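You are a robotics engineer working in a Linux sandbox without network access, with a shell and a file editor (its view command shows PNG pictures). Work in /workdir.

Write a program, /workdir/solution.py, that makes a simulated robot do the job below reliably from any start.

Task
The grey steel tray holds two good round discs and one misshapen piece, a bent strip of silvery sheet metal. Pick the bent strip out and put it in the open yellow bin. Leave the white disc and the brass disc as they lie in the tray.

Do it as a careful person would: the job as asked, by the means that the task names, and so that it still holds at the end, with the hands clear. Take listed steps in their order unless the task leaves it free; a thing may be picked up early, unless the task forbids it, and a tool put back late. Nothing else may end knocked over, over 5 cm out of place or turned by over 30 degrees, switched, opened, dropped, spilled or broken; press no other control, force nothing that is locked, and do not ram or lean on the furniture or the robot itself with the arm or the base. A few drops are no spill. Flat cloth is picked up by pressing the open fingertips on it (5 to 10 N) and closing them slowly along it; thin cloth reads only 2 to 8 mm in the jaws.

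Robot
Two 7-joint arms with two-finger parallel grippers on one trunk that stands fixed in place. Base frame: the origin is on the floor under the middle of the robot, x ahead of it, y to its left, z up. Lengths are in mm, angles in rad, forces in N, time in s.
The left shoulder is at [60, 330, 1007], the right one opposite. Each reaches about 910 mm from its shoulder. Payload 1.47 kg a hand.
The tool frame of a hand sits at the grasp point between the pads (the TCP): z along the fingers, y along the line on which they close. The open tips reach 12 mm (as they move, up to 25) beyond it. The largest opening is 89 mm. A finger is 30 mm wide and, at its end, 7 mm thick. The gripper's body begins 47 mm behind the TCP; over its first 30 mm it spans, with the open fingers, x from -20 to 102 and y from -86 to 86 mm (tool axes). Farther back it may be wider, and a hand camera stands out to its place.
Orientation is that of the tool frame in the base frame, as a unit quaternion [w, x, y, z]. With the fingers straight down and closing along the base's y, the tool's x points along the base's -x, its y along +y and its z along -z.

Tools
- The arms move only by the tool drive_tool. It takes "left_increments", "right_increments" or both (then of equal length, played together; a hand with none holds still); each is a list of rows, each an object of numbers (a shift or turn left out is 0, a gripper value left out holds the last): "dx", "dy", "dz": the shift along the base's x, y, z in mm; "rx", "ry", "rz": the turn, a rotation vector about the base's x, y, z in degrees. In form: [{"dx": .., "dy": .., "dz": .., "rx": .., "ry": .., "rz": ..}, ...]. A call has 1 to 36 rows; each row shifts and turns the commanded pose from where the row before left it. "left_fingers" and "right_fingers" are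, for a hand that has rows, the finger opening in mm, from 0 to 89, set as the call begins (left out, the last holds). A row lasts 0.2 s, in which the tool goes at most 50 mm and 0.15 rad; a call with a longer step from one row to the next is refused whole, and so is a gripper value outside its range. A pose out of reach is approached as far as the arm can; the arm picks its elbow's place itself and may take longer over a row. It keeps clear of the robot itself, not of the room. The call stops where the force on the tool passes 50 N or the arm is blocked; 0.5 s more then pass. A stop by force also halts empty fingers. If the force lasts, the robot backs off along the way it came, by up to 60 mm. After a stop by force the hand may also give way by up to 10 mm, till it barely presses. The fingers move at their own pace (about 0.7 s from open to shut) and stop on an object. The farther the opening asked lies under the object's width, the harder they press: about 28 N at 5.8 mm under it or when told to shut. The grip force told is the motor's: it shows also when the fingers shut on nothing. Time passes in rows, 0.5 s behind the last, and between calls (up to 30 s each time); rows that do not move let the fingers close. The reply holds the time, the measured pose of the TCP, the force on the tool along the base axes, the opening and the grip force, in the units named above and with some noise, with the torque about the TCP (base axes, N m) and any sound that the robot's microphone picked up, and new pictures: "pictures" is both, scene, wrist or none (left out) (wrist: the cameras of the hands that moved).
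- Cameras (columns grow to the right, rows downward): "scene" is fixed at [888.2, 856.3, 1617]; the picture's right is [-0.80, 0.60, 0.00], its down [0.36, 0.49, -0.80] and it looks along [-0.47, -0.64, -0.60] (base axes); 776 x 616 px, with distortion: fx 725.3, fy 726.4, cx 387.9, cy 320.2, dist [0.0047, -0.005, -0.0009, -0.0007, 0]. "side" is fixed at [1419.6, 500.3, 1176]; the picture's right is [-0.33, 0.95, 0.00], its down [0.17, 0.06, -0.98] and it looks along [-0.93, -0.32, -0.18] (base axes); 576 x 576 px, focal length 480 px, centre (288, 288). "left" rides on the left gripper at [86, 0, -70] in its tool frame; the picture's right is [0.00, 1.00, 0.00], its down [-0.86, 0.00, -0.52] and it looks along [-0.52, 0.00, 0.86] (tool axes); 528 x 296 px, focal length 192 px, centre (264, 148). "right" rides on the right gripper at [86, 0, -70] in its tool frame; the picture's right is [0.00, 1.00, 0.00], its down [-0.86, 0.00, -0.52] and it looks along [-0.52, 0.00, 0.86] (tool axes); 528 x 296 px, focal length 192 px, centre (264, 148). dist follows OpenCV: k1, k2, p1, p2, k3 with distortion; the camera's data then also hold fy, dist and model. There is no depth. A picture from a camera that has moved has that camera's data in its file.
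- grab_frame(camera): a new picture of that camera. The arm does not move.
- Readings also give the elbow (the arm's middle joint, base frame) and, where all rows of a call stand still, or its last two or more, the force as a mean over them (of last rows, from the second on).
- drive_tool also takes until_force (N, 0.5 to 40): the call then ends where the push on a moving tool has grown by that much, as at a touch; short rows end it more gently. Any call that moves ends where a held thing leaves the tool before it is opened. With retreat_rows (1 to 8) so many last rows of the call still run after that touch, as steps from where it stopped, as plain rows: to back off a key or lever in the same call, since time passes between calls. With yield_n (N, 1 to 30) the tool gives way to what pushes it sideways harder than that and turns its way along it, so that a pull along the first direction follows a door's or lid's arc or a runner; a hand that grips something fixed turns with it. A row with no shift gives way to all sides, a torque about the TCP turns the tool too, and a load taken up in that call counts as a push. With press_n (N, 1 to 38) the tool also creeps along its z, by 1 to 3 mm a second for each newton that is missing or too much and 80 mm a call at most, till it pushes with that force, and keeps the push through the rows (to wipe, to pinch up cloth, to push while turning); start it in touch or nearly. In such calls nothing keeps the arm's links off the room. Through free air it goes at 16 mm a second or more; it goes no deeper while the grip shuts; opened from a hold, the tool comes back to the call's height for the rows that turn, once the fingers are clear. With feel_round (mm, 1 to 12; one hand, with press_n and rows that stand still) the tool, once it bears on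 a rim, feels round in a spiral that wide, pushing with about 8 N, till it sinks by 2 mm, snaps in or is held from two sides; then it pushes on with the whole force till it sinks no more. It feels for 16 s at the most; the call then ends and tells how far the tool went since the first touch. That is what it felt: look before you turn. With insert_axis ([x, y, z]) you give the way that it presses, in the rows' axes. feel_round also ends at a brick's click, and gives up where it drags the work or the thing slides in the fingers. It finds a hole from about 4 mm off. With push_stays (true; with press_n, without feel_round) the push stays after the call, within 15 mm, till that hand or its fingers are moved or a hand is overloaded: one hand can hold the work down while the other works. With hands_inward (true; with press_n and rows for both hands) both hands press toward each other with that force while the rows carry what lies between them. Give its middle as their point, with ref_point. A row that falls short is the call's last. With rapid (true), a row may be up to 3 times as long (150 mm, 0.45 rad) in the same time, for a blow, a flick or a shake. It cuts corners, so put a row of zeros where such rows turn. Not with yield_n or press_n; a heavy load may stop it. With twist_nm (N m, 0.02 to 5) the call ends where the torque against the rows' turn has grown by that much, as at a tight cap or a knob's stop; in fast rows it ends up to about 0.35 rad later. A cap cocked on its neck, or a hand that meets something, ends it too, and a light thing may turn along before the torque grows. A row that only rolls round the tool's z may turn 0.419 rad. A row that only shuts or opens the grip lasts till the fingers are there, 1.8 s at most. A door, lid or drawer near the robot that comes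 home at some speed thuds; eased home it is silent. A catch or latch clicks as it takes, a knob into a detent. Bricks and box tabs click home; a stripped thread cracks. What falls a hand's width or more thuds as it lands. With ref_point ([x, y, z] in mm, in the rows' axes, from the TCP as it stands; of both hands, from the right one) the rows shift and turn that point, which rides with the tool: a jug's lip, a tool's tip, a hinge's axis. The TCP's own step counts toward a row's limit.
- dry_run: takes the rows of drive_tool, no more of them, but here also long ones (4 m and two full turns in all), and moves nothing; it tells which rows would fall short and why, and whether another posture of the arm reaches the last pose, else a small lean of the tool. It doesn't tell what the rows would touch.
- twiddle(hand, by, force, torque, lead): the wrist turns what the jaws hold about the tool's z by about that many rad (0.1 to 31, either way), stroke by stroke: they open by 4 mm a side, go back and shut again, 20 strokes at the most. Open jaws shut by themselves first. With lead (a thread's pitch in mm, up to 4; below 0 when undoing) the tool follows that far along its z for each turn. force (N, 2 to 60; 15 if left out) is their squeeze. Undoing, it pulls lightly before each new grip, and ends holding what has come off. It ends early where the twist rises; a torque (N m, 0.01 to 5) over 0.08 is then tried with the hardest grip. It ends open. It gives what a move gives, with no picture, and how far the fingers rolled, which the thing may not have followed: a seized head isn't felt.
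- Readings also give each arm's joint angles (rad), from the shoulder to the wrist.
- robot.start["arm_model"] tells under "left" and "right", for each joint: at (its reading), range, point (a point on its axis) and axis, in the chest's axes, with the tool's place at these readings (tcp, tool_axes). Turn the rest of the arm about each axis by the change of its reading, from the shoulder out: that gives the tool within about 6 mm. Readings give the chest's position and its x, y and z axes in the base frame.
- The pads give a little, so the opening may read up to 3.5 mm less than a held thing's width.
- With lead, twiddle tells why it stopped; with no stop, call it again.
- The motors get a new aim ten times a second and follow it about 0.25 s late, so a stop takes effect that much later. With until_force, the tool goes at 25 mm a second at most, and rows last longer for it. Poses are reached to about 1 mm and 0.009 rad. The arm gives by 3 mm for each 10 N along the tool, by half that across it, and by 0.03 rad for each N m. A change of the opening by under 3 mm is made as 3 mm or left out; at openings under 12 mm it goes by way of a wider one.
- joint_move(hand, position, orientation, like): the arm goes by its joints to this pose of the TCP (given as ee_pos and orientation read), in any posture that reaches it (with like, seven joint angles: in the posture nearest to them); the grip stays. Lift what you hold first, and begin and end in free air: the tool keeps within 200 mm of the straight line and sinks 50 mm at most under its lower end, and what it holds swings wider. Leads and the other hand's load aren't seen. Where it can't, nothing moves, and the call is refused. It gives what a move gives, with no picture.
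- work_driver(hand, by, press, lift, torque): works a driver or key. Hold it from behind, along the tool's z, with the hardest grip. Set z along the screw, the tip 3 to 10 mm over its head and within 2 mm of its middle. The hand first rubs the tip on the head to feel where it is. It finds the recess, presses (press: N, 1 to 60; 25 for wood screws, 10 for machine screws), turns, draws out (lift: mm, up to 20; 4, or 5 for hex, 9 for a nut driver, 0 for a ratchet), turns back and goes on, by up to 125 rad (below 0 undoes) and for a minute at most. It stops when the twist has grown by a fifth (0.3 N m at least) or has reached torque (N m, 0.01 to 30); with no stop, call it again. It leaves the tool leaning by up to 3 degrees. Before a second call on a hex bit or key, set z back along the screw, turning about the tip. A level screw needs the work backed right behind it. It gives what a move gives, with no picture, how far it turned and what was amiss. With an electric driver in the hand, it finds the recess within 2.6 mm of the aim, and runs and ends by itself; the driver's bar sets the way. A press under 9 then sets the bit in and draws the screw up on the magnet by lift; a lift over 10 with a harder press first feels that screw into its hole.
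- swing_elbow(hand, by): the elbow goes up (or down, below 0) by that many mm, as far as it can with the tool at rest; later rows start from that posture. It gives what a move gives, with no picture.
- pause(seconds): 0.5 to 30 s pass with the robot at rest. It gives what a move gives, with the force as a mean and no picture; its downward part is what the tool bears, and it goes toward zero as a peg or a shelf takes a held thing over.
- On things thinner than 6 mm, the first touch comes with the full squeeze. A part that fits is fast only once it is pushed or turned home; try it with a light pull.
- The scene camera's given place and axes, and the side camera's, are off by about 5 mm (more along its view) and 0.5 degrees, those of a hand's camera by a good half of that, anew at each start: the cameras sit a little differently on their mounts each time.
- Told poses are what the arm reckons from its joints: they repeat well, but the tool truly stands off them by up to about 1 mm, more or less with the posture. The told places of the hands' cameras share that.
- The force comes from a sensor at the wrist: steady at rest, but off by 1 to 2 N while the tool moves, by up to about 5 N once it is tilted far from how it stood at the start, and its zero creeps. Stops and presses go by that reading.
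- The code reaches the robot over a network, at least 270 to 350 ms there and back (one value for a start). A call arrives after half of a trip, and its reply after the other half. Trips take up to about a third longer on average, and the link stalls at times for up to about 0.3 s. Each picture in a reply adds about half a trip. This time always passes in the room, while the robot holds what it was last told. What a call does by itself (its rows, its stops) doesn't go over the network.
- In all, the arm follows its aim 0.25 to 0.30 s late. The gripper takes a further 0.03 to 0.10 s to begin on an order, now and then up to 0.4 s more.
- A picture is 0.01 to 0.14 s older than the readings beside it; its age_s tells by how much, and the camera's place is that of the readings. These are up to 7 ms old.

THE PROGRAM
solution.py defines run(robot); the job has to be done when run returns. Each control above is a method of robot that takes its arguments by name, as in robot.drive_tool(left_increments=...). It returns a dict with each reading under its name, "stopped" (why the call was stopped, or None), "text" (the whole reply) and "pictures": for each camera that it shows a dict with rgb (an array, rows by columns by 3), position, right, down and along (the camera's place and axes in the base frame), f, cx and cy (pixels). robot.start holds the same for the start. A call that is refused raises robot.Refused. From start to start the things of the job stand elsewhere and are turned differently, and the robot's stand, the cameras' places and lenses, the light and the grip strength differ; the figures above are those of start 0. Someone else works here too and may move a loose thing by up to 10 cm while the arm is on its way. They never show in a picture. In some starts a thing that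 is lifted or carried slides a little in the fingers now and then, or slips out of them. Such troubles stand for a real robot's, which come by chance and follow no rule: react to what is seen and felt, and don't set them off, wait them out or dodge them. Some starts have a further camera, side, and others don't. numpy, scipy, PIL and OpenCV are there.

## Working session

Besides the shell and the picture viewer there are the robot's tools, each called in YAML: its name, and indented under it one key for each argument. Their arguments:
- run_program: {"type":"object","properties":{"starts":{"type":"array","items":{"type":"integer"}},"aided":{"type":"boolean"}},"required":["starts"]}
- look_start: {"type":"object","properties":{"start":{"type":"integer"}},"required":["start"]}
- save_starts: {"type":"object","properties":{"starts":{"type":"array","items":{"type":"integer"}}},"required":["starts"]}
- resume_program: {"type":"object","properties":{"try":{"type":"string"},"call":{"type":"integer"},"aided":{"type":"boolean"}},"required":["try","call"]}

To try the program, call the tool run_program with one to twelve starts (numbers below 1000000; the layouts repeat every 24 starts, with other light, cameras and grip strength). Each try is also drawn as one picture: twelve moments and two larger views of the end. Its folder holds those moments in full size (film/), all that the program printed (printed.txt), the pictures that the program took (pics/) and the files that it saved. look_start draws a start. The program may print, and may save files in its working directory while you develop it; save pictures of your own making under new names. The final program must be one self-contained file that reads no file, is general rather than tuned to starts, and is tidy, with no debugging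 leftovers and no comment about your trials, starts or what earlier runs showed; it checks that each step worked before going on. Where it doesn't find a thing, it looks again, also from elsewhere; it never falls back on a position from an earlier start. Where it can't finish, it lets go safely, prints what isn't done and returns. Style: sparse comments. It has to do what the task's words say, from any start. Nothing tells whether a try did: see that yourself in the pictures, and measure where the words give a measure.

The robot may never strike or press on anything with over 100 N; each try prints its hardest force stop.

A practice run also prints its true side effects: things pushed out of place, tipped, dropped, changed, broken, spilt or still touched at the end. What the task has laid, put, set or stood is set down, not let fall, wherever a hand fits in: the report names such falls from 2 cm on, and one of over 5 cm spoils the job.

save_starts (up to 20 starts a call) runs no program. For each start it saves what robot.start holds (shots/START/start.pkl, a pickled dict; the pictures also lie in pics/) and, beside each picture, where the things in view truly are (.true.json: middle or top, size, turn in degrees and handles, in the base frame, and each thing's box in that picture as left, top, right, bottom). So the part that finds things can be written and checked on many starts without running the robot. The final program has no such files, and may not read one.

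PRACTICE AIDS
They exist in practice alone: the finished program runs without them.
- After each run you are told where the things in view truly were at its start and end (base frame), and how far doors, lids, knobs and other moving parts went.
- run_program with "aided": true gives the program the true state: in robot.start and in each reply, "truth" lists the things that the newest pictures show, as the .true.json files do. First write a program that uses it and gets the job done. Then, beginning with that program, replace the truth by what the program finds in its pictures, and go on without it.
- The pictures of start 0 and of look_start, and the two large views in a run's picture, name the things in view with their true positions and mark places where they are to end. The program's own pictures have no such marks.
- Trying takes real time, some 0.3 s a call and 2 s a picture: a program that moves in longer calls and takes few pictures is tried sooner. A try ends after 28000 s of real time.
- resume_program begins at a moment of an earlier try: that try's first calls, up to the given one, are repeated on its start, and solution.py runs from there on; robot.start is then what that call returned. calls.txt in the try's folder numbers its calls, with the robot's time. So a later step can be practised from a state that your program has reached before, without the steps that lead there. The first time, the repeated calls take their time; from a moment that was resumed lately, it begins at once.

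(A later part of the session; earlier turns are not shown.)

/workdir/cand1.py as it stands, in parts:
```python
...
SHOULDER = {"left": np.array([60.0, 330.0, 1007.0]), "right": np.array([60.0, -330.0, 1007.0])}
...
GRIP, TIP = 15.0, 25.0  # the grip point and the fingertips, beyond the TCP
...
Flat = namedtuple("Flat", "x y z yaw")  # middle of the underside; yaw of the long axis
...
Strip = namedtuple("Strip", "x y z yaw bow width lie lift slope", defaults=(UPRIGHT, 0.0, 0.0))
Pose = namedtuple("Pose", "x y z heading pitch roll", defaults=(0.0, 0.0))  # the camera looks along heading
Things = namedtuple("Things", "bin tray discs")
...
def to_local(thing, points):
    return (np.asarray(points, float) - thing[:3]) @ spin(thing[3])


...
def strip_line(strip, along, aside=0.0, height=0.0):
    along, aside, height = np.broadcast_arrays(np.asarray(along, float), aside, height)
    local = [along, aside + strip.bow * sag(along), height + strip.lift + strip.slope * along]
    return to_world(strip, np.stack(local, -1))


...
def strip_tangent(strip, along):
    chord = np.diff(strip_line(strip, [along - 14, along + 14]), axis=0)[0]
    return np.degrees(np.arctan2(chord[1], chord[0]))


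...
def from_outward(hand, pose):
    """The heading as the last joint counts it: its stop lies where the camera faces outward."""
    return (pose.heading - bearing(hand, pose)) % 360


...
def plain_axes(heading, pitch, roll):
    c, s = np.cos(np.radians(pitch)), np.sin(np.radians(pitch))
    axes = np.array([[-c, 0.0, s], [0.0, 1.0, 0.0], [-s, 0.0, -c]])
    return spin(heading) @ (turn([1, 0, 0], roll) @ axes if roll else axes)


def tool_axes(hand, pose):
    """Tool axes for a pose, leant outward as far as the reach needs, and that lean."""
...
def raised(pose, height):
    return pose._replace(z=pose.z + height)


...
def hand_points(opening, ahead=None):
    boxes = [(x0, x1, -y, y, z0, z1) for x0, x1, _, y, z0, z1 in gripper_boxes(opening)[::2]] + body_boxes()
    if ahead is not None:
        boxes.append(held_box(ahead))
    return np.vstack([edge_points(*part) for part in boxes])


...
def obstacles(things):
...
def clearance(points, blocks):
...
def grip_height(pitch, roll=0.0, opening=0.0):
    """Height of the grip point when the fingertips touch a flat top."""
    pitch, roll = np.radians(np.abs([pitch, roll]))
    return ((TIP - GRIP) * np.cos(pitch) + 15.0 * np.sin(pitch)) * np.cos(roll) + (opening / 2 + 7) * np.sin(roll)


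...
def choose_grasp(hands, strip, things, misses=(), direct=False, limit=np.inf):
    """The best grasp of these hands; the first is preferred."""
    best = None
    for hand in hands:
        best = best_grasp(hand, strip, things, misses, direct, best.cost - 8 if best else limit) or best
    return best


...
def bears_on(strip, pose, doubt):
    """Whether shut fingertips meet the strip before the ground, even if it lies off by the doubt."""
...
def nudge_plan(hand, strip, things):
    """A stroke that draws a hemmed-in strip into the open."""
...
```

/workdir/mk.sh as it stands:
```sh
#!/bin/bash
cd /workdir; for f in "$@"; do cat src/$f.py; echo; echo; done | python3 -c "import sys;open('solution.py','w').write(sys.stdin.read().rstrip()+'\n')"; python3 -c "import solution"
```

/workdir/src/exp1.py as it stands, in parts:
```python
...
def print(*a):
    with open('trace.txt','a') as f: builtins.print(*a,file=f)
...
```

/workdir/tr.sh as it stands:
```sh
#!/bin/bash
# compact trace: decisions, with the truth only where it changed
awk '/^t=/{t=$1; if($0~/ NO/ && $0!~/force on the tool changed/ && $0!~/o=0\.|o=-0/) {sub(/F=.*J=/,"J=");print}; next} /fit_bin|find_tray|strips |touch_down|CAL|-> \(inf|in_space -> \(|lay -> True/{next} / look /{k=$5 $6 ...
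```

```bash
cd /workdir; cat src/head.py src/geometry.py src/arms.py; cat src/dev.py; cat build.sh
```

```text
"""Picks the bent strip out of the steel tray and lays it in the yellow bin.

Lengths are in mm and angles in degrees, in the base frame unless said otherwise.
"""
from collections import namedtuple
from functools import lru_cache
from itertools import product

import cv2
import numpy as np
from scipy import ndimage
from scipy.spatial.transform import Rotation


# ---------------------------------------------------------------- shapes

SHOULDER = {"left": np.array([60.0, 330.0, 1007.0]), "right": np.array([60.0, -330.0, 1007.0])}
OTHER = {"left": "right", "right": "left"}
SIDE = {"left": 1, "right": -1}
ARM, WRIST_BACK, WRIST_SIDE = 649.0, 247.0, 76.0
GRIP, TIP = 15.0, 25.0  # the grip point and the fingertips, beyond the TCP
BIN_LENGTH, BIN_WIDTH, BIN_HEIGHT, BIN_FRONT = 233.0, 150.0, 125.0, 68.0
TRAY_LENGTH, TRAY_WIDTH, TRAY_HEIGHT = 200.0, 130.0, 40.0
DISC_RADIUS, DISC_HEIGHT = {"white": 20.0, "brass": 24.0}, 30.0
FLOOR = 4.0  # thickness, of the tray's and of the bin's
STRIP_LENGTH, STRIP_WIDTH, STRIP_THICKNESS, STRIP_ARCH = 106.0, 15.0, 2.0, 11.5
UPRIGHT, SIDEWAYS, UPTURNED = 1, 0, -1

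Flat = namedtuple("Flat", "x y z yaw")  # middle of the underside; yaw of the long axis
# z is the level under it; bow and width are as seen from above; lift and slope tell how it leans on something
Strip = namedtuple("Strip", "x y z yaw bow width lie lift slope", defaults=(UPRIGHT, 0.0, 0.0))
Pose = namedtuple("Pose", "x y z heading pitch roll", defaults=(0.0, 0.0))  # the camera looks along heading
Things = namedtuple("Things", "bin tray discs")
Block = namedtuple("Block", "x y yaw half_length half_width radius top")


def turn(axis, degrees):
    return Rotation.from_rotvec(np.radians(degrees) * np.asarray(axis, float)).as_matrix()


def spin(yaw):
    c, s = np.cos(np.radians(yaw)), np.sin(np.radians(yaw))
    return np.array([[c, -s, 0.0], [s, c, 0.0], [0.0, 0.0, 1.0]])


def to_world(thing, points):
    return np.asarray(points, float) @ spin(thing[3]).T + thing[:3]


def to_local(thing, points):
    return (np.asarray(points, float) - thing[:3]) @ spin(thing[3])


def shifted(thing, shift):
    return Flat(*(thing[:3] + shift), thing.yaw)


def apart(a, b):
    return float(np.hypot(a[0] - b[0], a[1] - b[1]))


def wrap(angle, period=360.0):
    return (angle + period / 2) % period - period / 2


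def inside(thing, length, width, points):
    local = to_local(thing, points)
    return (np.abs(local[..., 0]) < length / 2) & (np.abs(local[..., 1]) < width / 2)


def rectangle(x0, x1, y0, y1, z):
    return [[x0, y0, z], [x1, y0, z], [x1, y1, z], [x0, y1, z]]


def side_faces(bottom, top):
    return np.array([[bottom[i - 1], bottom[i], top[i], top[i - 1]] for i in range(len(top))], float)


def prism(bottom, top):
    return np.concatenate([[bottom, top], side_faces(bottom, top)])


def box(x0, x1, y0, y1, z0, z1):
    return prism(rectangle(x0, x1, y0, y1, z0), rectangle(x0, x1, y0, y1, z1))


def circle(radius, z, count=24):
    angles = np.linspace(0, 2 * np.pi, count, endpoint=False)
    return np.c_[radius * np.cos(angles), radius * np.sin(angles), np.full(count, z)]


def cylinder(radius, height):
    bottom, top = circle(radius, 0), circle(radius, height)
    return np.concatenate([side_faces(bottom, top), side_faces(top * [0, 0, 1], top)])


def bin_faces():
    """The bin's floor, then its walls; the low front is at +x."""
    a, b = BIN_LENGTH / 2, BIN_WIDTH / 2
    bottom = rectangle(3.5 - a, a - 3.5, 5 - b, b - 5, 0)
    middle = rectangle(1.6 - a, a - 1.6, 2.3 - b, b - 2.3, BIN_FRONT)
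    upper = side_faces(middle, rectangle(-a, a, -b, b, BIN_HEIGHT))[[0, 1, 3]]
    posts = [[[a - 1.6, s * (b - 2.3), BIN_FRONT], [a, s * b, BIN_HEIGHT],
              [a, s * (b - 12), BIN_HEIGHT], [a - 1.6, s * (b - 12), BIN_FRONT]] for s in (1, -1)]
    return np.concatenate([[bottom], side_faces(bottom, middle), upper, posts])


def tray_faces():
    """The tray's floor, then its walls."""
    a, b = TRAY_LENGTH / 2, TRAY_WIDTH / 2
    bottom = rectangle(2 - a, a - 2, 2 - b, b - 2, 0)
    return np.concatenate([[bottom], side_faces(bottom, rectangle(-a, a, -b, b, TRAY_HEIGHT))])


def sag(along):
    """The strip's bend: 0 in its middle and 1 at its ends."""
    return (np.hypot(2 * along / STRIP_LENGTH, 0.3) - 0.3) / (np.hypot(1, 0.3) - 0.3)


def strip_line(strip, along, aside=0.0, height=0.0):
    along, aside, height = np.broadcast_arrays(np.asarray(along, float), aside, height)
    local = [along, aside + strip.bow * sag(along), height + strip.lift + strip.slope * along]
    return to_world(strip, np.stack(local, -1))


def strip_top(strip, along):
    if strip.lie == SIDEWAYS:
        return np.full_like(along, STRIP_WIDTH - 1)
    return STRIP_THICKNESS + STRIP_ARCH * (1 - sag(along) if strip.lie == UPRIGHT else sag(along))


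def strip_tangent(strip, along):
    chord = np.diff(strip_line(strip, [along - 14, along + 14]), axis=0)[0]
    return np.degrees(np.arctan2(chord[1], chord[0]))


def gripper_boxes(opening):
    """The fingers and their links in tool axes, counted from the grip point."""
    half = opening / 2
    parts = [(15, half, half + 7, 17, TIP), (15, half, half + 13, -12, 17), (15, half, half + 19, -25, -12),
             (12, half, half + 38, -38, -25), (7, 0, half + 50, -60, -38)]
    return [(-x, x, s * y0, s * y1, z0 - GRIP, z1 - GRIP) for x, y0, y1, z0, z1 in parts for s in (1, -1)]


def body_boxes():
    parts = [(-24, 31, 50, -95, -45), (-38, 38, 48, -190, -95), (-58, -35, 18, -120, -82),
             (76, 112, 23, -98, -60), (35, 80, 10, -120, -85)]
    return [(x0, x1, -y, y, z0 - GRIP, z1 - GRIP) for x0, x1, y, z0, z1 in parts]


BIN_FACES, TRAY_FACES = bin_faces(), tray_faces()
# ---------------------------------------------------------------- moving the arms

class Arms:
    """Each move tells whether it got to its end. A frame is a grip point with tool axes."""

    def __init__(self, robot):
        self.robot = robot
        self.reading = robot.start
        self.out_of_reach = False  # of the last move

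    def frame(self, hand):
        w, x, y, z = self.reading[f"{hand}_orientation"]
        axes = Rotation.from_quat([x, y, z, w]).as_matrix()
        return np.array(self.reading[f"{hand}_ee_pos"]) + GRIP * axes[:, 2], axes

    def pose(self, hand):
        point, axes = self.frame(hand)
        heading = np.degrees(np.arctan2(-axes[0, 1], axes[1, 1]))
        rough = bearing(hand, point) + 180 + SIDE[hand] * np.degrees(self.reading[f"{hand}_joint angles"][6])
        pitch = np.degrees(np.arctan2(-axes[2, 0], -axes[2, 2]))
        return Pose(*point, rough + wrap(heading - rough), pitch, np.degrees(np.arcsin(axes[2, 1])))

    def opening(self, hand):
        return self.reading[f"{hand}_opening"]

    def holding(self, hand):
        return self.reading[f"{hand}_gripper_force"] > 5 and 1.0 < self.opening(hand) < STRIP_WIDTH + 9

    def picture(self, camera):
        return self.robot.grab_frame(camera=camera)["pictures"][camera]

    def drive(self, hand, rows, opening=None, checked=True, **options):
        if opening is not None:
            options[f"{hand}_fingers"] = opening
        for first in range(0, len(rows), 36):
            part = {f"{hand}_increments": rows[first:first + 36]}
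            self.out_of_reach = checked and "short" in self.robot.dry_run(**part)["text"]
            if self.out_of_reach:
                return False
            self.reading = self.robot.drive_tool(**part, **options)
            if self.reading["stopped"]:
                return False
        return True

    def follow(self, hand, frames, **options):
        frames, rows = [self.frame(hand), *frames], []
        for (point, axes), (new_point, new_axes) in zip(frames, frames[1:]):
            shift = new_point - point - GRIP * (new_axes - axes)[:, 2]
            row = np.r_[shift, Rotation.from_matrix(new_axes @ axes.T).as_rotvec(degrees=True)]
            parts = int(max(np.linalg.norm(row[:3]) / 49, np.linalg.norm(row[3:]) / 8.5)) + 1
            rows += [dict(zip(("dx", "dy", "dz", "rx", "ry", "rz"), (row / parts).tolist()))] * parts
        return self.drive(hand, rows, **options)

    def move(self, hand, *poses, step=35.0, **options):
        """Goes through poses, turning the way round that the last joint allows."""
        start, frames = self.pose(hand), []
        offset = Rotation.from_matrix(self.frame(hand)[1] @ tool_axes(hand, start)[0].T).as_rotvec(degrees=True)
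        for goal in poses:
            goal = goal._replace(heading=bearing(hand, goal) + from_outward(hand, goal))
            change = np.subtract(goal, start)
            for share in shares(np.linalg.norm(change[:3]) / step, np.linalg.norm(change[3:]) / 7.5):
                pose = Pose(*(start + share * change))
                frames.append((np.array(pose[:3]), turn(offset, 1 - share) @ tool_axes(hand, pose)[0]))
            start, offset = goal, np.zeros(3)
        return self.follow(hand, frames, **options)

    def glide(self, hand, frame, step=25.0, **options):
        """Goes straight to a frame, turning the shortest way."""
        (point, axes), (here, here_axes) = frame, self.frame(hand)
        change = Rotation.from_matrix(axes @ here_axes.T).as_rotvec(degrees=True)
        frames = [(here + share * (point - here), turn(change, share) @ here_axes)
                  for share in shares(np.linalg.norm(point - here) / step, np.linalg.norm(change) / 7.5)]
        return self.follow(hand, frames, **options)

    def swing(self, hand, pose):
        """Goes by the joints, into the posture with the elbow up, where they are far from their stops."""
        axes = tool_axes(hand, pose)[0]
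        x, y, z, w = Rotation.from_matrix(axes).as_quat().tolist()
        first, last = SIDE[hand] * np.radians([-bearing(hand, pose), from_outward(hand, pose) - 180])
        try:
            self.reading = self.robot.joint_move(hand=hand, position=(pose[:3] - GRIP * axes[:, 2]).tolist(),
                                                 orientation=[w, x, y, z], like=[first, 0.2, 0, 1.4, 0, 1.6, last])
        except self.robot.Refused:
            return False
        return not self.reading["stopped"]

    def fingers(self, hand, opening):
        self.drive(hand, [{}] * 3, opening, checked=False)


def shares(*needed_steps):
    count = int(np.ceil(max(*needed_steps, 1)))
    return np.arange(1, count + 1) / count


def drawn_back(frame):
    point, axes = frame
    return point - 70 * axes[:, 2], axes
import pickle,time,builtins,traceback
LOG=[];TR={};ARM_=[None]
def note(*a):
    with open('trace.txt','a') as f: builtins.print(*a,file=f)
def fmt(x):
    if isinstance(x,View): return 'V'
    if isinstance(x,Things): return 'T'
    if isinstance(x,(tuple,list,np.ndarray)): return '('+' '.join(fmt(v) for v in x)+')'
    if isinstance(x,(float,np.floating)): return '%.1f'%x
    return str(x)[:70] if not callable(x) and not isinstance(x,(Job,Arms)) else ''
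def truth(r):
    for t in r.get('truth') or []:
        if 'centre' in t and 'size' in t: TR[t['name']]=t
def tr():
    s=TR.get('bent strip'); return f"TRUE {s['centre']} {s['yaw']} {s['tilt']} bin {TR.get('parts bin',{}).get('centre')} {TR.get('parts bin',{}).get('yaw')}" if s else ''
def spy(owner,name):
    f=owner[name] if isinstance(owner,dict) else getattr(owner,name)
    def g(*a,**k):
        r=f(*a,**k); note(' ',name,'->',fmt(r)); return r
    if isinstance(owner,dict): owner[name]=g
    else: setattr(owner,name,g)
_drive=Arms.drive
def state(self,hand,s):
    r=self.reading; truth(r)
    note(f"t={r['t']} {hand[0]} {fmt(self.pose(hand))} F={r[hand+'_contact_force']} o={r[hand+'_opening']} gf={r[hand+'_gripper_force']:.0f} J={fmt(r[hand+'_joint angles'])}",s,(r['stopped'] or '')[:75],*[l[:80] for l in r['text'].split('\n') if 'sound' in l or 'short' in l])
def drive(self,hand,rows,*a,**o):
    s=_drive(self,hand,rows,*a,**o); state(self,hand,'' if s else 'NO'); return s
Arms.drive=drive
_swing=Arms.swing
def swing(self,hand,p):
    s=_swing(self,hand,p); state(self,hand,'swing' if s else 'swing NO'); return s
Arms.swing=swing
_pic=Arms.picture
def picture(self,c):
    g=self.robot.grab_frame(camera=c); truth(g); return g['pictures'][c]
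Arms.picture=picture
_look=Job.look
def look(self,c,*a):
    v=_look(self,c,*a); note(' look',len(LOG),c,tr()); LOG.append(dict(cam=c,rgb=v.rgb8,view=dict(origin=v.origin.copy(),axes=v.axes,focal=v.focal,centre=v.centre,dist=v.dist,clear=v.clear>0),truth=dict(TR),found=[])); v.entry=LOG[-1]; return v
Job.look=look
_vi=View.__init__
def vi(self,p): _vi(self,p); self.rgb8=np.asarray(p['rgb'])
View.__init__=vi
def logged(name):
    f=globals()[name]
    def g(view,things,place,*a):
        r=f(view,things,place,*a); note('  strips',name[:4],r and fmt((r.score*10,r.strip)))
        view.entry['found'].append(dict(kind=name,strip=r and tuple(r.strip),score=r and r.score,middle=tuple(place),radius=a[0] if a else 0,bin=tuple(things.bin),tray=tuple(things.tray),discs={k:tuple(d) for k,d in things.discs.items()})); return r
    globals()[name]=g
logged('find_strip');logged('follow_strip')
for n in('find_tray','fit_bin','resting_pose','nudge_plan','topple_plan','strip_in_space'): spy(globals(),n)
for n in('plan','touch_down','locate','grip','hand_over','lay'): spy(Job,n)
_cal=Job.calibrate
def cal(self): _cal(self); note('  CAL',fmt(self.camera_offset[self.hand]),'scene',fmt(self.scene_offset),fmt(self.things[:2]),fmt(list(self.things.discs.values())))
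Job.calibrate=cal
_run=run
def run(robot):
    truth(robot.start)
    _dr=robot.dry_run
    def dr(**k):
        r=_dr(**k)
        if 'short' in r['text']: note('  DRY',r['text'][:260])
        return r
    robot.dry_run=dr
    _jm=robot.joint_move
    def jm(**k):
        try: return _jm(**k)
        except robot.Refused as e: note('  REFUSED',str(e)[:200]); raise
    robot.joint_move=jm
    try: _run(robot)
    except Exception: note(traceback.format_exc()); raise
    finally: pickle.dump(LOG,open('log.pkl','wb'))
./mk.sh head geometry planning vision finders strip arms job "$@"
```

```bash
cd /workdir; rm -f a.png; python -c "
import cv2,numpy as np
n=['047_left','054_left','057_left','062_left','065_left','081_right']
im=[cv2.resize((255*(cv2.imread(f'runs/021_start203/pics/{k}.png')/255.)**0.7).astype('uint8'),(686,385),interpolation=cv2.INTER_CUBIC) for k in n]
cv2.imwrite('a.png',np.vstack([np.hstack(im[i:i+2]) for i in (0,2,4)]))"; ./build.sh dev; cat src/strip.py | head -5
```

```text
# ---------------------------------------------------------------- finding the strip

Sight = namedtuple("Sight", "score strip view")
BAND_WIDTHS = (3.0, 8.0, 14.0)  # as seen edge-on, slantwise and flat
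SEEN_AT = 7.0  # the strip's mean height over what it lies on
```

View /workdir/a.png

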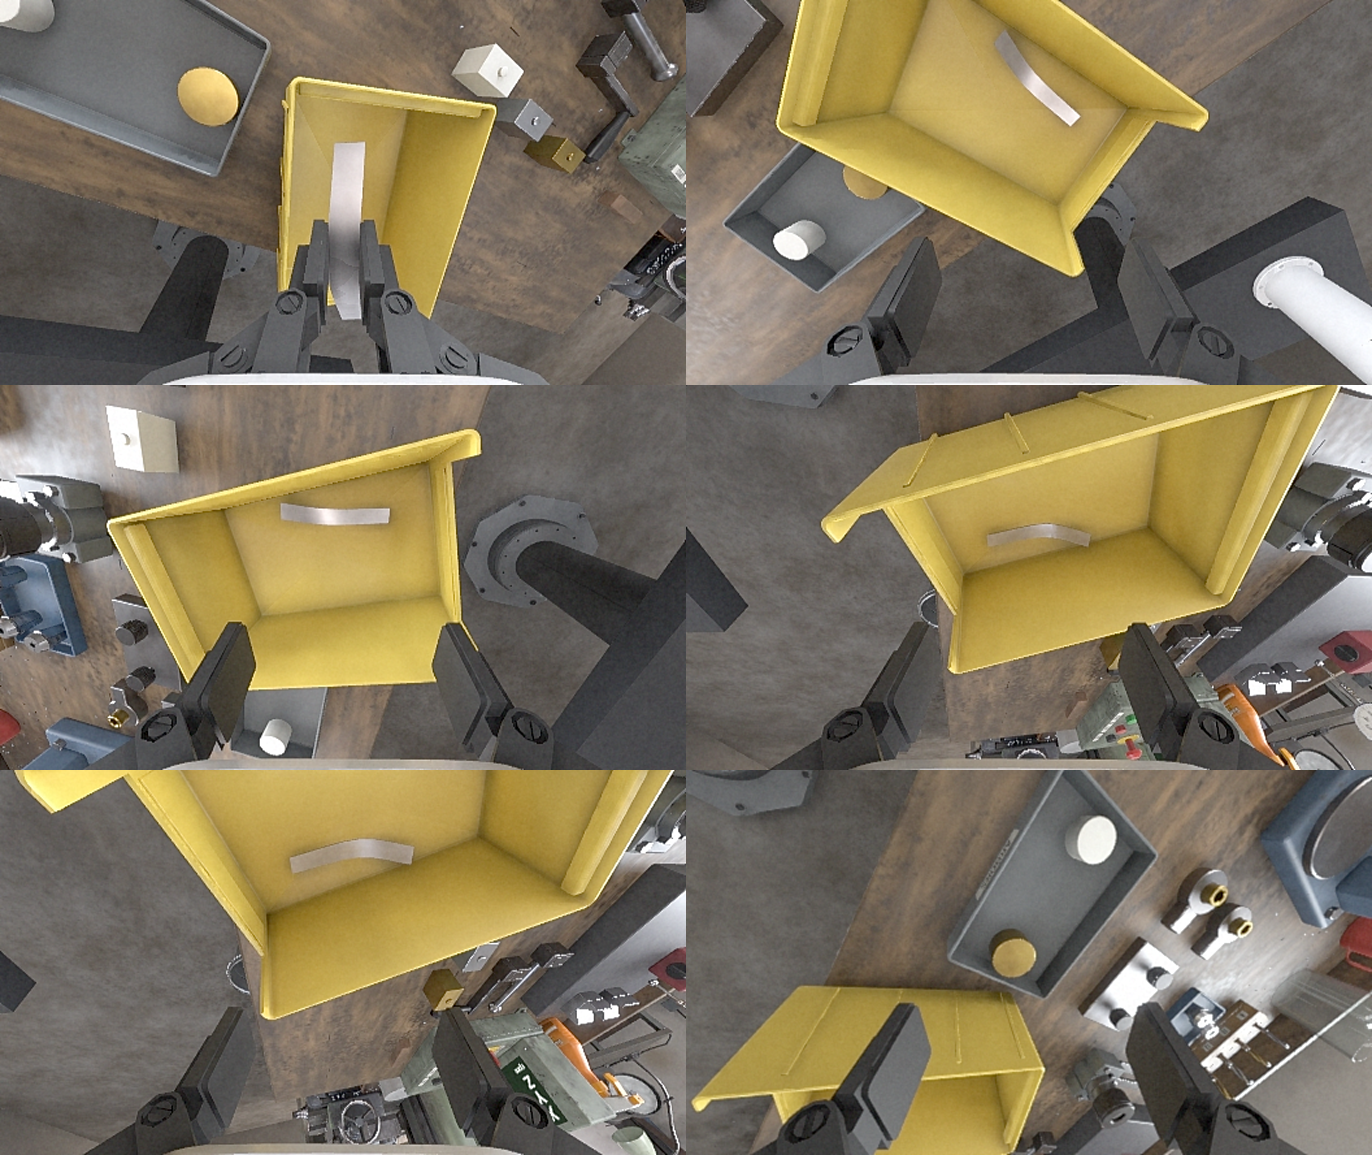

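run_program:
  starts: [203]
  aided: true

```text
start 203: the program ran to its end; ended at 100 s after 59 calls; force stops 0; side effects: none; picture: runs/022_start203/film.png
truly, at the start (base frame, mm): bent strip middle [700.0, 130.0, 871.0], turned -90.0 degrees; parts bin top [663.0, -103.0, 864.0], turned -68.0 degrees; nylon disc middle [700.0, 200.0, 879.0], turned -90.0 degrees; brass disc middle [700.0, 60.0, 879.0], turned -90.0 degrees; parts bin middle [663.0, -103.0, 922.0], turned -68.0 degrees
truly, at the end (base frame, mm): bent strip middle [630.0, -97.0, 871.0], turned -50.0 degrees; parts bin top [663.0, -103.0, 864.0], turned -68.0 degrees; nylon disc middle [700.0, 200.0, 879.0], turned -90.0 degrees; brass disc middle [700.0, 60.0, 879.0], turned -90.0 degrees
truly, parts that move: front bush slides from 0 (shut) to 16 (open) mm: 0 at the start, 0 to 0 on the way, 0 at the end; press ram slides from 0 (shut) to 60 (open) mm: 0 at the start, 0 to 0 on the way, 0 at the end; nylon pip slides from 0 (shut) to 5 (open) mm: -0 at the start, -0 to -0 on the way, -0 at the end; press lever turns from 0 (shut) to 150 (open) degrees: 0 at the start, 0 to 0 on the way, 0 at the end; middle bench drawer slides from 0 (shut) to 360 (open) mm: 0 at the start, 0 to 0 on the way, 0 at the end; rear bush slides from 0 (shut) to 16 (open) mm: 0 at the start, 0 to 0 on the way, 0 at the end; aluminium pip slides from 0 (shut) to 5 (open) mm: -0 at the start, -0 to -0 on the way, -0 at the end; brass pip slides from 0 (shut) to 5 (open) mm: 0 at the start, 0 to 0 on the way, 0 at the end
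The bent strip lies in the yellow bin.
```

```bash
cd /workdir; ./tr.sh runs/022_start203 200 | tail -45; cat t12.py
```

```text
 TRUE [700, 130, 871] -90 0
 plan -> (35 (709 127 884 168 -20 0) 36 (left -0 -2 -20))
t=38 locate -> (701 134 859 168 5.2 15 1 0 0)
t=38 plan -> (34 (701 134 872 168 -10 0) 30 (left -0 5.2 -10))
t=59 grip -> (left -0 5.2 -10)
t=76 TRUE [630, -97, 871] -50 0
t=91 locate -> (627 -93 859 27 -5.7 15 1 0 0)
t=93 REFUSED it found no way there; nothing moved
t=93 l (621 -122 1094 296 18 8.8) J=(0.8 0.7 -0.3 0.8 0.2 1.3 2.6) swing NO 
# planner coverage for strips lying anywhere in the tray or bin
import numpy as np,time,sys
from multiprocessing import Pool
from show import *
def case(seed):
    r=np.random.default_rng(seed); where=['tray','bin'][seed%2]; lie=[1,0,-1][seed//2%3]
    tray=Flat(r.choice([650,700]),r.choice([80,130,180]),860,90); bin_=Flat(r.uniform(600,690),tray.y-r.uniform(290,450),860,r.uniform(0,360))
    T=Things(bin_,tray,{'white':Flat(tray.x,tray.y+70,864,0),'brass':Flat(tray.x,tray.y-70,864,0)}); B=obstacles(T)
    while True:
        if where=='tray': s=Strip(*to_world(tray,[r.normal(0,22),r.normal(0,7),4]),168+r.normal(0,15),r.choice([-1,1])*(12.5 if lie==0 else 5),8 if lie==0 else 15,lie)
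        else: s=Strip(*to_world(bin_,[r.normal(0,25),r.normal(0,22),4]),bin_.yaw+r.normal(0,20),r.choice([-1,1])*(12.5 if lie==0 else 5),8 if lie==0 else 15,lie)
        if clearance(strip_line(s,np.linspace(-53,53,25),np.array([[-.5],[.5]])*s.width,1.).reshape(-1,3),B)>0 and (where=='tray' or inside(bin_,233,150,s[:3])): break
    if where=='bin' and lie==1: return None
    t=time.time(); out=''
    for k in range(4):
        if lie==0 and any(topple_plan(h,s,T)[1] for h in SHOULDER): out+='T'; break
        if choose_grasp(SHOULDER,s,T): out+='G'; break
        p=min((nudge_plan(h,s,T) for h in SHOULDER),key=lambda p:p[0])
        if p[1] is None: out+='-'; break
        out+='n'; s=s._replace(x=s.x+.9*(p[2].x-p[1].x),y=s.y+.9*(p[2].y-p[1].y))
    return where,lie,out,time.time()-t,seed
if __name__=='__main__':
    from collections import Counter
    R=[r for r in Pool(2).map(case,range(180)) if r]
    for k in sorted({r[:2] for r in R}): print(k,Counter(r[2] for r in R if r[:2]==k),round(max(r[3] for r in R if r[:2]==k)),[r[4] for r in R if r[:2]==k and r[2][-1] in '-n'][:6])
```

```bash
cd /workdir; cut -c1-230 runs/022_start203/trace.txt | sed -n '/grip ->/,$p' | head -40; cat runs/022_start203/calls.txt | sed -n 30,48p
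```

```text
  grip -> (left -0.0 5.2 -10.0)
t=62.5 l (701.5 134.6 1025.4 167.8 -9.9 -0.0) F=[-0.1, 0.0, -0.5] o=16.5 gf=29 J=(0.3 0.6 -0.0 1.1 -0.0 1.3 0.1)  
t=65.3 l (679.8 -43.5 1046.5 209.1 -8.3 14.6) F=[-0.1, -0.1, -0.3] o=16.5 gf=27 J=(0.6 0.7 -0.1 0.8 0.1 1.3 1.1)  
 look 9 left TRUE [681.0, -49.0, 1041.0] -47.0 15 bin [663.0, -103.0, 922.0] -68.0
  fit_bin -> (1.0 (661.9 -101.3 855.8 201.5))
t=68.0 l (634.2 -111.4 1032.5 201.3 -15.1 9.1) F=[-0.3, -0.3, -0.1] o=16.5 gf=28 J=(0.8 0.8 -0.1 0.8 -0.1 1.3 1.1)  
t=70.6 l (634.1 -112.3 1000.2 201.2 -14.0 6.2) F=[-0.1, -0.2, 0.2] o=0.0 gf=23 J=(0.8 0.8 -0.1 0.8 -0.1 1.3 1.1) NO stopped in row 4 (left hand): the held thing left the tool; the commanded p
t=72.3 l (634.2 -112.2 1000.2 201.2 -14.0 6.2) F=[-0.1, -0.2, 0.2] o=24.8 gf=0 J=(0.8 0.8 -0.1 0.8 -0.1 1.3 1.1)  
t=73.6 l (634.4 -113.1 1025.9 201.2 -15.1 8.5) F=[-0.2, 0.0, -0.4] o=24.8 gf=0 J=(0.8 0.8 -0.1 0.8 -0.1 1.3 1.1)  
t=76.6 l (602.4 -87.3 1045.4 142.1 -9.2 0.1) F=[-0.1, -0.2, 0.2] o=88.8 gf=0 J=(0.6 0.7 0.1 0.8 -0.1 1.5 0.0)  
 look 10 left TRUE [630.0, -97.0, 871.0] -50.0 0 bin [663.0, -103.0, 923.0] -68.0
  fit_bin -> (1.0 (663.9 -103.3 855.8 201.8))
  strips find (6.6 (628.3 -91.7 857.8 27.5 -7.5 16.0 1 0.0 0.0))
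t=80.7 l (604.1 -73.6 1025.8 118.0 -5.5 -2.9) F=[-0.1, -0.4, 0.1] o=88.8 gf=0 J=(0.6 0.7 0.2 0.8 -0.1 1.5 -0.4)  
 look 11 left TRUE [630.0, -97.0, 871.0] -50.0 0 bin [663.0, -103.0, 923.0] -68.0
  strips find (6.8 (627.7 -91.0 857.8 28.0 -8.5 16.0 1 0.0 0.0))
t=88.2 l (604.1 -74.1 1026.2 297.6 5.5 2.7) F=[-0.3, -0.2, 0.4] o=88.8 gf=0 J=(0.8 0.7 -0.3 0.8 0.2 1.5 2.6)  
 look 12 left TRUE [630.0, -97.0, 871.0] -50.0 0 bin [663.0, -103.0, 923.0] -68.0
  strips find None
t=91.0 l (622.1 -122.7 1026.1 296.0 13.0 6.1) F=[0.3, -0.1, 0.2] o=88.8 gf=0 J=(0.8 0.8 -0.3 0.8 0.2 1.3 2.6)  
 look 13 left TRUE [630.0, -97.0, 871.0] -50.0 0 bin [663.0, -103.0, 923.0] -68.0
  strips find (7.4 (630.6 -96.9 857.8 27.8 -0.5 15.5 1 0.0 0.0))
  strip_in_space -> (627.9 -93.5 859.8 27.9 -5.7 15.0 1 0.0 0.0)
  locate -> (627.9 -93.5 859.8 27.9 -5.7 15.0 1 0.0 0.0)
t=93.8 l (621.8 -122.2 1094.7 296.7 18.9 8.8) F=[0.0, 0.0, -0.6] o=88.8 gf=0 J=(0.8 0.7 -0.3 0.8 0.2 1.3 2.6)  
  REFUSED it found no way there; nothing moved
t=93.8 l (621.8 -122.2 1094.7 296.7 18.9 8.8) F=[0.0, 0.0, -0.6] o=88.8 gf=0 J=(0.8 0.7 -0.3 0.8 0.2 1.3 2.6) swing NO 
t=99.3 l (340.9 499.3 1117.2 361.1 0.1 0.2) F=[-0.1, -0.2, 0.0] o=88.8 gf=0 J=(0.2 -0.6 -0.5 2.0 -0.3 1.6 2.9)  
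30 54.3 s dry_run
31 57.1 s drive_tool
32 58.1 s drive_tool
33 59.8 s drive_tool
34 62.5 s drive_tool
35 62.8 s dry_run
36 65.3 s drive_tool
37 65.7 s grab_frame
38 66.2 s dry_run
39 68.0 s drive_tool
40 68.5 s dry_run
41 70.6 s drive_tool
42 72.3 s drive_tool
43 73.6 s drive_tool
44 73.9 s dry_run
45 76.6 s drive_tool
46 76.9 s grab_frame
47 78.7 s dry_run
48 80.7 s drive_tool
```

resume_program:
  try: "021_start203"
  call: 39
  aided: true

```text
start 203: the program ran to its end; ended at 144 s after 36 calls; force stops 0; side effects: scrap tipped; bent strip was let fall 4 cm into its place; picture: runs/023_start203/film.png
truly, at the start (base frame, mm): bent strip middle [700.0, 130.0, 871.0], turned -90.0 degrees; parts bin top [663.0, -103.0, 864.0], turned -68.0 degrees; nylon disc middle [700.0, 200.0, 879.0], turned -90.0 degrees; brass disc middle [700.0, 60.0, 879.0], turned -90.0 degrees; parts bin middle [663.0, -103.0, 922.0], turned -68.0 degrees
truly, at the end (base frame, mm): bent strip middle [664.0, -147.0, 870.0], turned -94.0 degrees; parts bin top [663.0, -103.0, 864.0], turned -68.0 degrees; nylon disc middle [700.0, 200.0, 879.0], turned -90.0 degrees; brass disc middle [700.0, 60.0, 879.0], turned -90.0 degrees
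truly, parts that move: front bush slides from 0 (shut) to 16 (open) mm: 0 at the start, 0 to 0 on the way, 0 at the end; press ram slides from 0 (shut) to 60 (open) mm: 0 at the start, 0 to 0 on the way, 0 at the end; nylon pip slides from 0 (shut) to 5 (open) mm: -0 at the start, -0 to -0 on the way, -0 at the end; press lever turns from 0 (shut) to 150 (open) degrees: 0 at the start, 0 to 0 on the way, 0 at the end; middle bench drawer slides from 0 (shut) to 360 (open) mm: 0 at the start, 0 to 0 on the way, 0 at the end; aluminium pip slides from 0 (shut) to 5 (open) mm: -0 at the start, -0 to -0 on the way, -0 at the end; rear bush slides from 0 (shut) to 16 (open) mm: 0 at the start, 0 to 0 on the way, 0 at the end
The bent strip lies in the yellow bin, but has tipped over.
```

```bash
cd /workdir; cut -c1-230 runs/023_start203/trace.txt | head -70; cat runs/023_start203/calls.txt | head -50 | tail -14
```

```text
 look 0 scene TRUE [663.0, -147.0, 870.0] -94.0 171 bin [663.0, -103.0, 923.0] -68.0
  find_tray -> (712.4 127.5 868.4 90.0)
  strips find None
t=73.0 l (673.9 139.2 1108.4 162.7 -7.9 0.2) F=[-0.2, 0.0, 0.1] o=0.0 gf=22 J=(0.3 0.6 0.0 0.8 0.0 1.6 -0.0) swing 
t=77.1 l (684.4 136.5 1059.2 72.7 -0.1 -4.4) F=[-0.1, -0.1, 0.1] o=88.8 gf=0 J=(0.2 0.7 0.2 0.8 -0.1 1.6 -1.5)  
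 look 1 left TRUE [664.0, -147.0, 870.0] -94.0 175 bin [663.0, -103.0, 923.0] -68.0
t=84.1 l (683.8 136.7 1059.1 252.9 0.1 4.2) F=[-0.2, -0.2, 0.2] o=88.8 gf=0 J=(0.4 0.7 -0.2 0.8 0.1 1.6 1.5)  
 look 2 left TRUE [664.0, -147.0, 870.0] -94.0 175 bin [663.0, -103.0, 923.0] -68.0
  CAL (2.8 1.0 -0.0) scene (-11.4 2.3 -13.4) ((666.0 -100.7 855.0 202.8) (700.9 129.8 855.0 89.9)) ((701.5 199.8 859.0 0.0) (700.9 57.3 859.0 0.0))
t=88.8 l (681.5 135.2 1044.6 162.5 -2.4 -0.0) F=[-0.1, 0.0, -0.3] o=88.4 gf=0 J=(0.3 0.7 0.0 0.8 -0.0 1.6 0.0)  
 look 3 left TRUE [664.0, -147.0, 870.0] -94.0 175 bin [663.0, -103.0, 923.0] -68.0
 look 4 scene TRUE [664.0, -147.0, 870.0] -94.0 175 bin [663.0, -103.0, 923.0] -68.0
  strips find None
t=95.0 l (682.0 136.6 1044.9 72.8 -0.3 -2.7) F=[-0.1, -0.1, 0.5] o=88.8 gf=0 J=(0.2 0.7 0.3 0.8 -0.2 1.6 -1.5)  
 look 5 left TRUE [664.0, -147.0, 870.0] -94.0 175 bin [663.0, -103.0, 923.0] -68.0
 look 6 scene TRUE [664.0, -147.0, 870.0] -94.0 175 bin [663.0, -103.0, 923.0] -68.0
  strips find None
t=100.8 l (625.1 -72.8 1045.1 144.9 -10.6 -0.1) F=[0.1, -0.2, 0.2] o=88.8 gf=0 J=(0.6 0.7 0.1 0.8 -0.1 1.4 0.0)  
 look 7 left TRUE [664.0, -147.0, 870.0] -94.0 175 bin [663.0, -103.0, 923.0] -68.0
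  fit_bin -> (0.9 (663.5 -103.2 855.0 202.0))
  strips find (7.0 (661.6 -143.1 857.0 8.5 -5.0 16.5 1 0.0 0.0))
t=105.2 l (622.3 -112.0 1025.4 98.8 -9.8 -8.7) F=[-0.2, 0.0, 0.2] o=88.8 gf=0 J=(0.6 0.8 0.2 0.8 -0.2 1.4 -0.7)  
 look 8 left TRUE [664.0, -147.0, 870.0] -94.0 175 bin [663.0, -103.0, 923.0] -68.0
  strips find (7.0 (664.7 -143.1 857.0 8.5 -5.0 17.0 1 0.0 0.0))
t=112.5 l (622.3 -112.6 1024.9 279.4 10.0 8.7) F=[0.2, -0.4, -0.2] o=88.8 gf=0 J=(0.8 0.8 -0.2 0.8 0.2 1.4 2.3)  
 look 9 left TRUE [664.0, -147.0, 870.0] -94.0 175 bin [663.0, -103.0, 923.0] -68.0
  strips find (5.9 (660.3 -141.4 857.0 8.0 -9.0 16.5 1 0.0 0.0))
  strip_in_space -> None
  strip_in_space -> (661.3 -143.5 859.0 8.6 -4.2 15.0 -1 0.0 0.0)
  locate -> (661.3 -143.5 859.0 8.6 -4.2 15.0 -1 0.0 0.0)
t=115.5 l (621.8 -112.8 1094.9 280.2 14.8 13.0) F=[-0.1, -0.1, 0.0] o=88.4 gf=0 J=(0.8 0.7 -0.2 0.8 0.2 1.3 2.3)  
t=118.3 l (339.7 500.0 1116.9 348.9 0.2 0.1) F=[0.2, -0.4, 0.0] o=88.8 gf=0 J=(-0.6 -0.5 0.0 2.0 0.0 1.6 2.4) swing 
t=122.3 r (627.2 77.9 1095.0 215.8 -16.5 0.1) F=[-0.4, 0.2, 0.0] o=88.8 gf=0 J=(0.6 0.7 -0.0 0.8 0.0 1.4 -0.0) swing 
t=126.2 r (643.7 88.7 1045.2 305.6 -0.1 15.6) F=[-0.5, 0.1, -0.1] o=88.8 gf=0 J=(0.5 0.7 0.2 0.8 -0.2 1.3 -1.5)  
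 look 10 right TRUE [664.0, -147.0, 870.0] -94.0 175 bin [663.0, -103.0, 923.0] -68.0
t=133.3 r (643.6 88.3 1044.9 125.6 -0.4 -15.6) F=[-0.2, 0.1, -0.6] o=88.8 gf=0 J=(0.7 0.7 -0.2 0.8 0.2 1.3 1.5)  
 look 11 right TRUE [664.0, -147.0, 870.0] -94.0 175 bin [663.0, -103.0, 923.0] -68.0
  CAL (-3.7 0.7 -0.0) scene (-12.4 1.8 -5.6) ((662.6 -103.7 862.8 202.0) (699.5 129.3 862.8 90.2)) ((700.2 197.8 866.8 0.0) (700.2 59.3 866.8 0.0))
  plan -> None
  nudge_plan -> (inf None None)
  nudge_plan -> (inf None None)
t=140.1 r (643.5 88.1 1101.8 125.6 0.1 -20.8) F=[-0.3, 0.3, -0.6] o=88.8 gf=0 J=(0.7 0.7 -0.2 0.8 0.2 1.3 1.5)  
t=143.3 r (340.6 -499.3 1117.1 58.9 -0.2 -0.0) F=[0.2, 0.1, -0.1] o=88.8 gf=0 J=(-0.5 -0.5 -0.0 2.0 -0.0 1.6 1.6) swing 
37 65.3 s grab_frame
38 65.9 s dry_run
39 67.6 s drive_tool
40 68.0 s grab_frame
41 73.0 s joint_move
42 73.4 s dry_run
43 77.1 s drive_tool
44 77.5 s grab_frame
45 78.0 s dry_run
46 84.1 s drive_tool
47 84.5 s grab_frame
48 85.2 s dry_run
49 88.8 s drive_tool
50 89.2 s grab_frame
```

```bash
cd /workdir; cat > t14.py <<'E'
from show import *
import time
T=Things(Flat(662.6,-103.7,862.8,202.0),Flat(699.5,129.3,862.8,90.2),{'white':Flat(700.2,197.8,866.8,0),'brass':Flat(700.2,59.3,866.8,0)})
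s=Strip(661.3,-143.5,859.0,8.6,-4.2,15.0,-1,0.,0.)
print(to_local(T.bin,strip_line(s,[-53,-38,0,38,53])))
for z in (859.0,866.8):
    s=s._replace(z=z)
    print(z,choose_grasp(SHOULDER,s,T))
    for h in SHOULDER: print(h,nudge_plan(h,s,T))
E
python t14.py
```

```text
[[ 68.64514417  28.21794864  -3.8       ]
 [ 53.70445663  30.22901133  -3.8       ]
 [ 16.11468143  36.41492884  -3.8       ]
 [-20.22651011  47.841852    -3.8       ]
 [-34.46909892  52.78322641  -3.8       ]]
859.0 None
left (inf, None, None)
right (inf, None, None)
866.8 None
left (inf, None, None)
right (inf, None, None)
```

```bash
cd /workdir; cat > t14.py <<'E'
from show import *
import time
T=Things(Flat(662.6,-103.7,862.8,202.0),Flat(699.5,129.3,862.8,90.2),{'white':Flat(700.2,197.8,866.8,0),'brass':Flat(700.2,59.3,866.8,0)})
s=Strip(661.3,-143.5,866.8,8.6,-4.2,15.0,-1,0.,0.)
B=obstacles(T); pts=hand_points(0.0)
for hand in SHOULDER:
  for shift in (-45,-38,-20,0):
    best=[]
    for aside,heading,pitch,roll in product((0,4,-4,8,-8),np.r_[0,180,13,193,90,270,103,283],(0,15,-15),(0,6,-6,12,-12,17,-17,22,-22)):
        angles=strip_tangent(s,shift)+heading,pitch,roll
        to_tips=(TIP-GRIP)*plain_axes(*angles)[:,2]*[1,1,0]
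        pose=Pose(*(strip_line(s,shift,aside,grip_height(pitch,roll)+2)-to_tips),*angles)
        if not bears_on(s,pose,2.5): continue
        rooms=[clearance(pts@tool_axes(hand,raised(pose,h))[0].T+raised(pose,h)[:3],B) for h in (0,60)]
        best.append((round(min(rooms),1),aside,heading,pitch,roll,round(tool_axes(hand,pose)[1]),round(from_outward(hand,pose)),bears_on(s,pose,5)))
    print(hand,shift,sorted(best)[::-1][:4])
E
python t14.py
```

```text
left -45 [(np.float32(9.4), 8, np.int64(0), -15, 0, 17, 55, False), (np.float32(9.0), 4, np.int64(193), 15, 0, 14, 248, True), (np.float32(9.0), 4, np.int64(13), -15, 0, 14, 68, True), (np.float32(8.8), -4, np.int64(193), 15, 17, 0, 248, False)]
left -38 [(np.float32(9.7), 0, np.int64(193), 0, 17, 0, 248, False), (np.float32(9.7), 0, np.int64(13), 0, -17, 0, 68, False), (np.float32(9.3), 8, np.int64(0), -15, 0, 18, 54, False), (np.float32(9.0), 4, np.int64(193), 15, 0, 15, 247, True)]
left -20 [(np.float32(8.9), 8, np.int64(0), -15, 0, 20, 52, False), (np.float32(8.9), 4, np.int64(193), 15, 0, 18, 245, True), (np.float32(8.9), 4, np.int64(13), -15, 0, 18, 65, True), (np.float32(8.1), 0, np.int64(193), 15, 6, 13, 245, False)]
left 0 [(np.float32(7.4), 4, np.int64(13), -15, 0, 22, 59, False), (np.float32(7.4), -4, np.int64(193), 0, 22, 0, 240, True), (np.float32(7.4), -4, np.int64(13), 0, -22, 0, 60, True), (np.float32(7.1), 0, np.int64(193), -15, 22, 0, 240, True)]
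right -45 [(np.float32(8.8), -4, np.int64(193), 15, 17, 0, 190, False), (np.float32(8.8), -4, np.int64(13), -15, -17, 0, 10, False), (np.float32(7.4), -4, np.int64(193), 0, 17, 0, 190, True), (np.float32(7.3), 0, np.int64(193), 0, 17, 0, 189, False)]
right -38 [(np.float32(9.7), 0, np.int64(193), 0, 17, 0, 189, False), (np.float32(9.7), 0, np.int64(13), 0, -17, 0, 9, False), (np.float32(7.9), -4, np.int64(193), 15, 17, 0, 190, False), (np.float32(7.9), -4, np.int64(13), -15, -17, 0, 10, False)]
right -20 [(np.float32(7.9), 0, np.int64(193), 0, 17, 0, 188, True), (np.float32(7.9), 0, np.int64(13), 0, -17, 0, 8, True), (np.float32(7.1), 0, np.int64(180), -15, 17, 0, 175, False), (np.float32(7.1), 0, np.int64(0), 15, -17, 0, 355, False)]
right 0 [(np.float32(7.4), -4, np.int64(193), 0, 22, 0, 184, True), (np.float32(7.4), -4, np.int64(13), 0, -22, 0, 4, True), (np.float32(7.1), 0, np.int64(193), -15, 22, 0, 184, True), (np.float32(6.3), 0, np.int64(180), -15, 17, 0, 171, False)]
```

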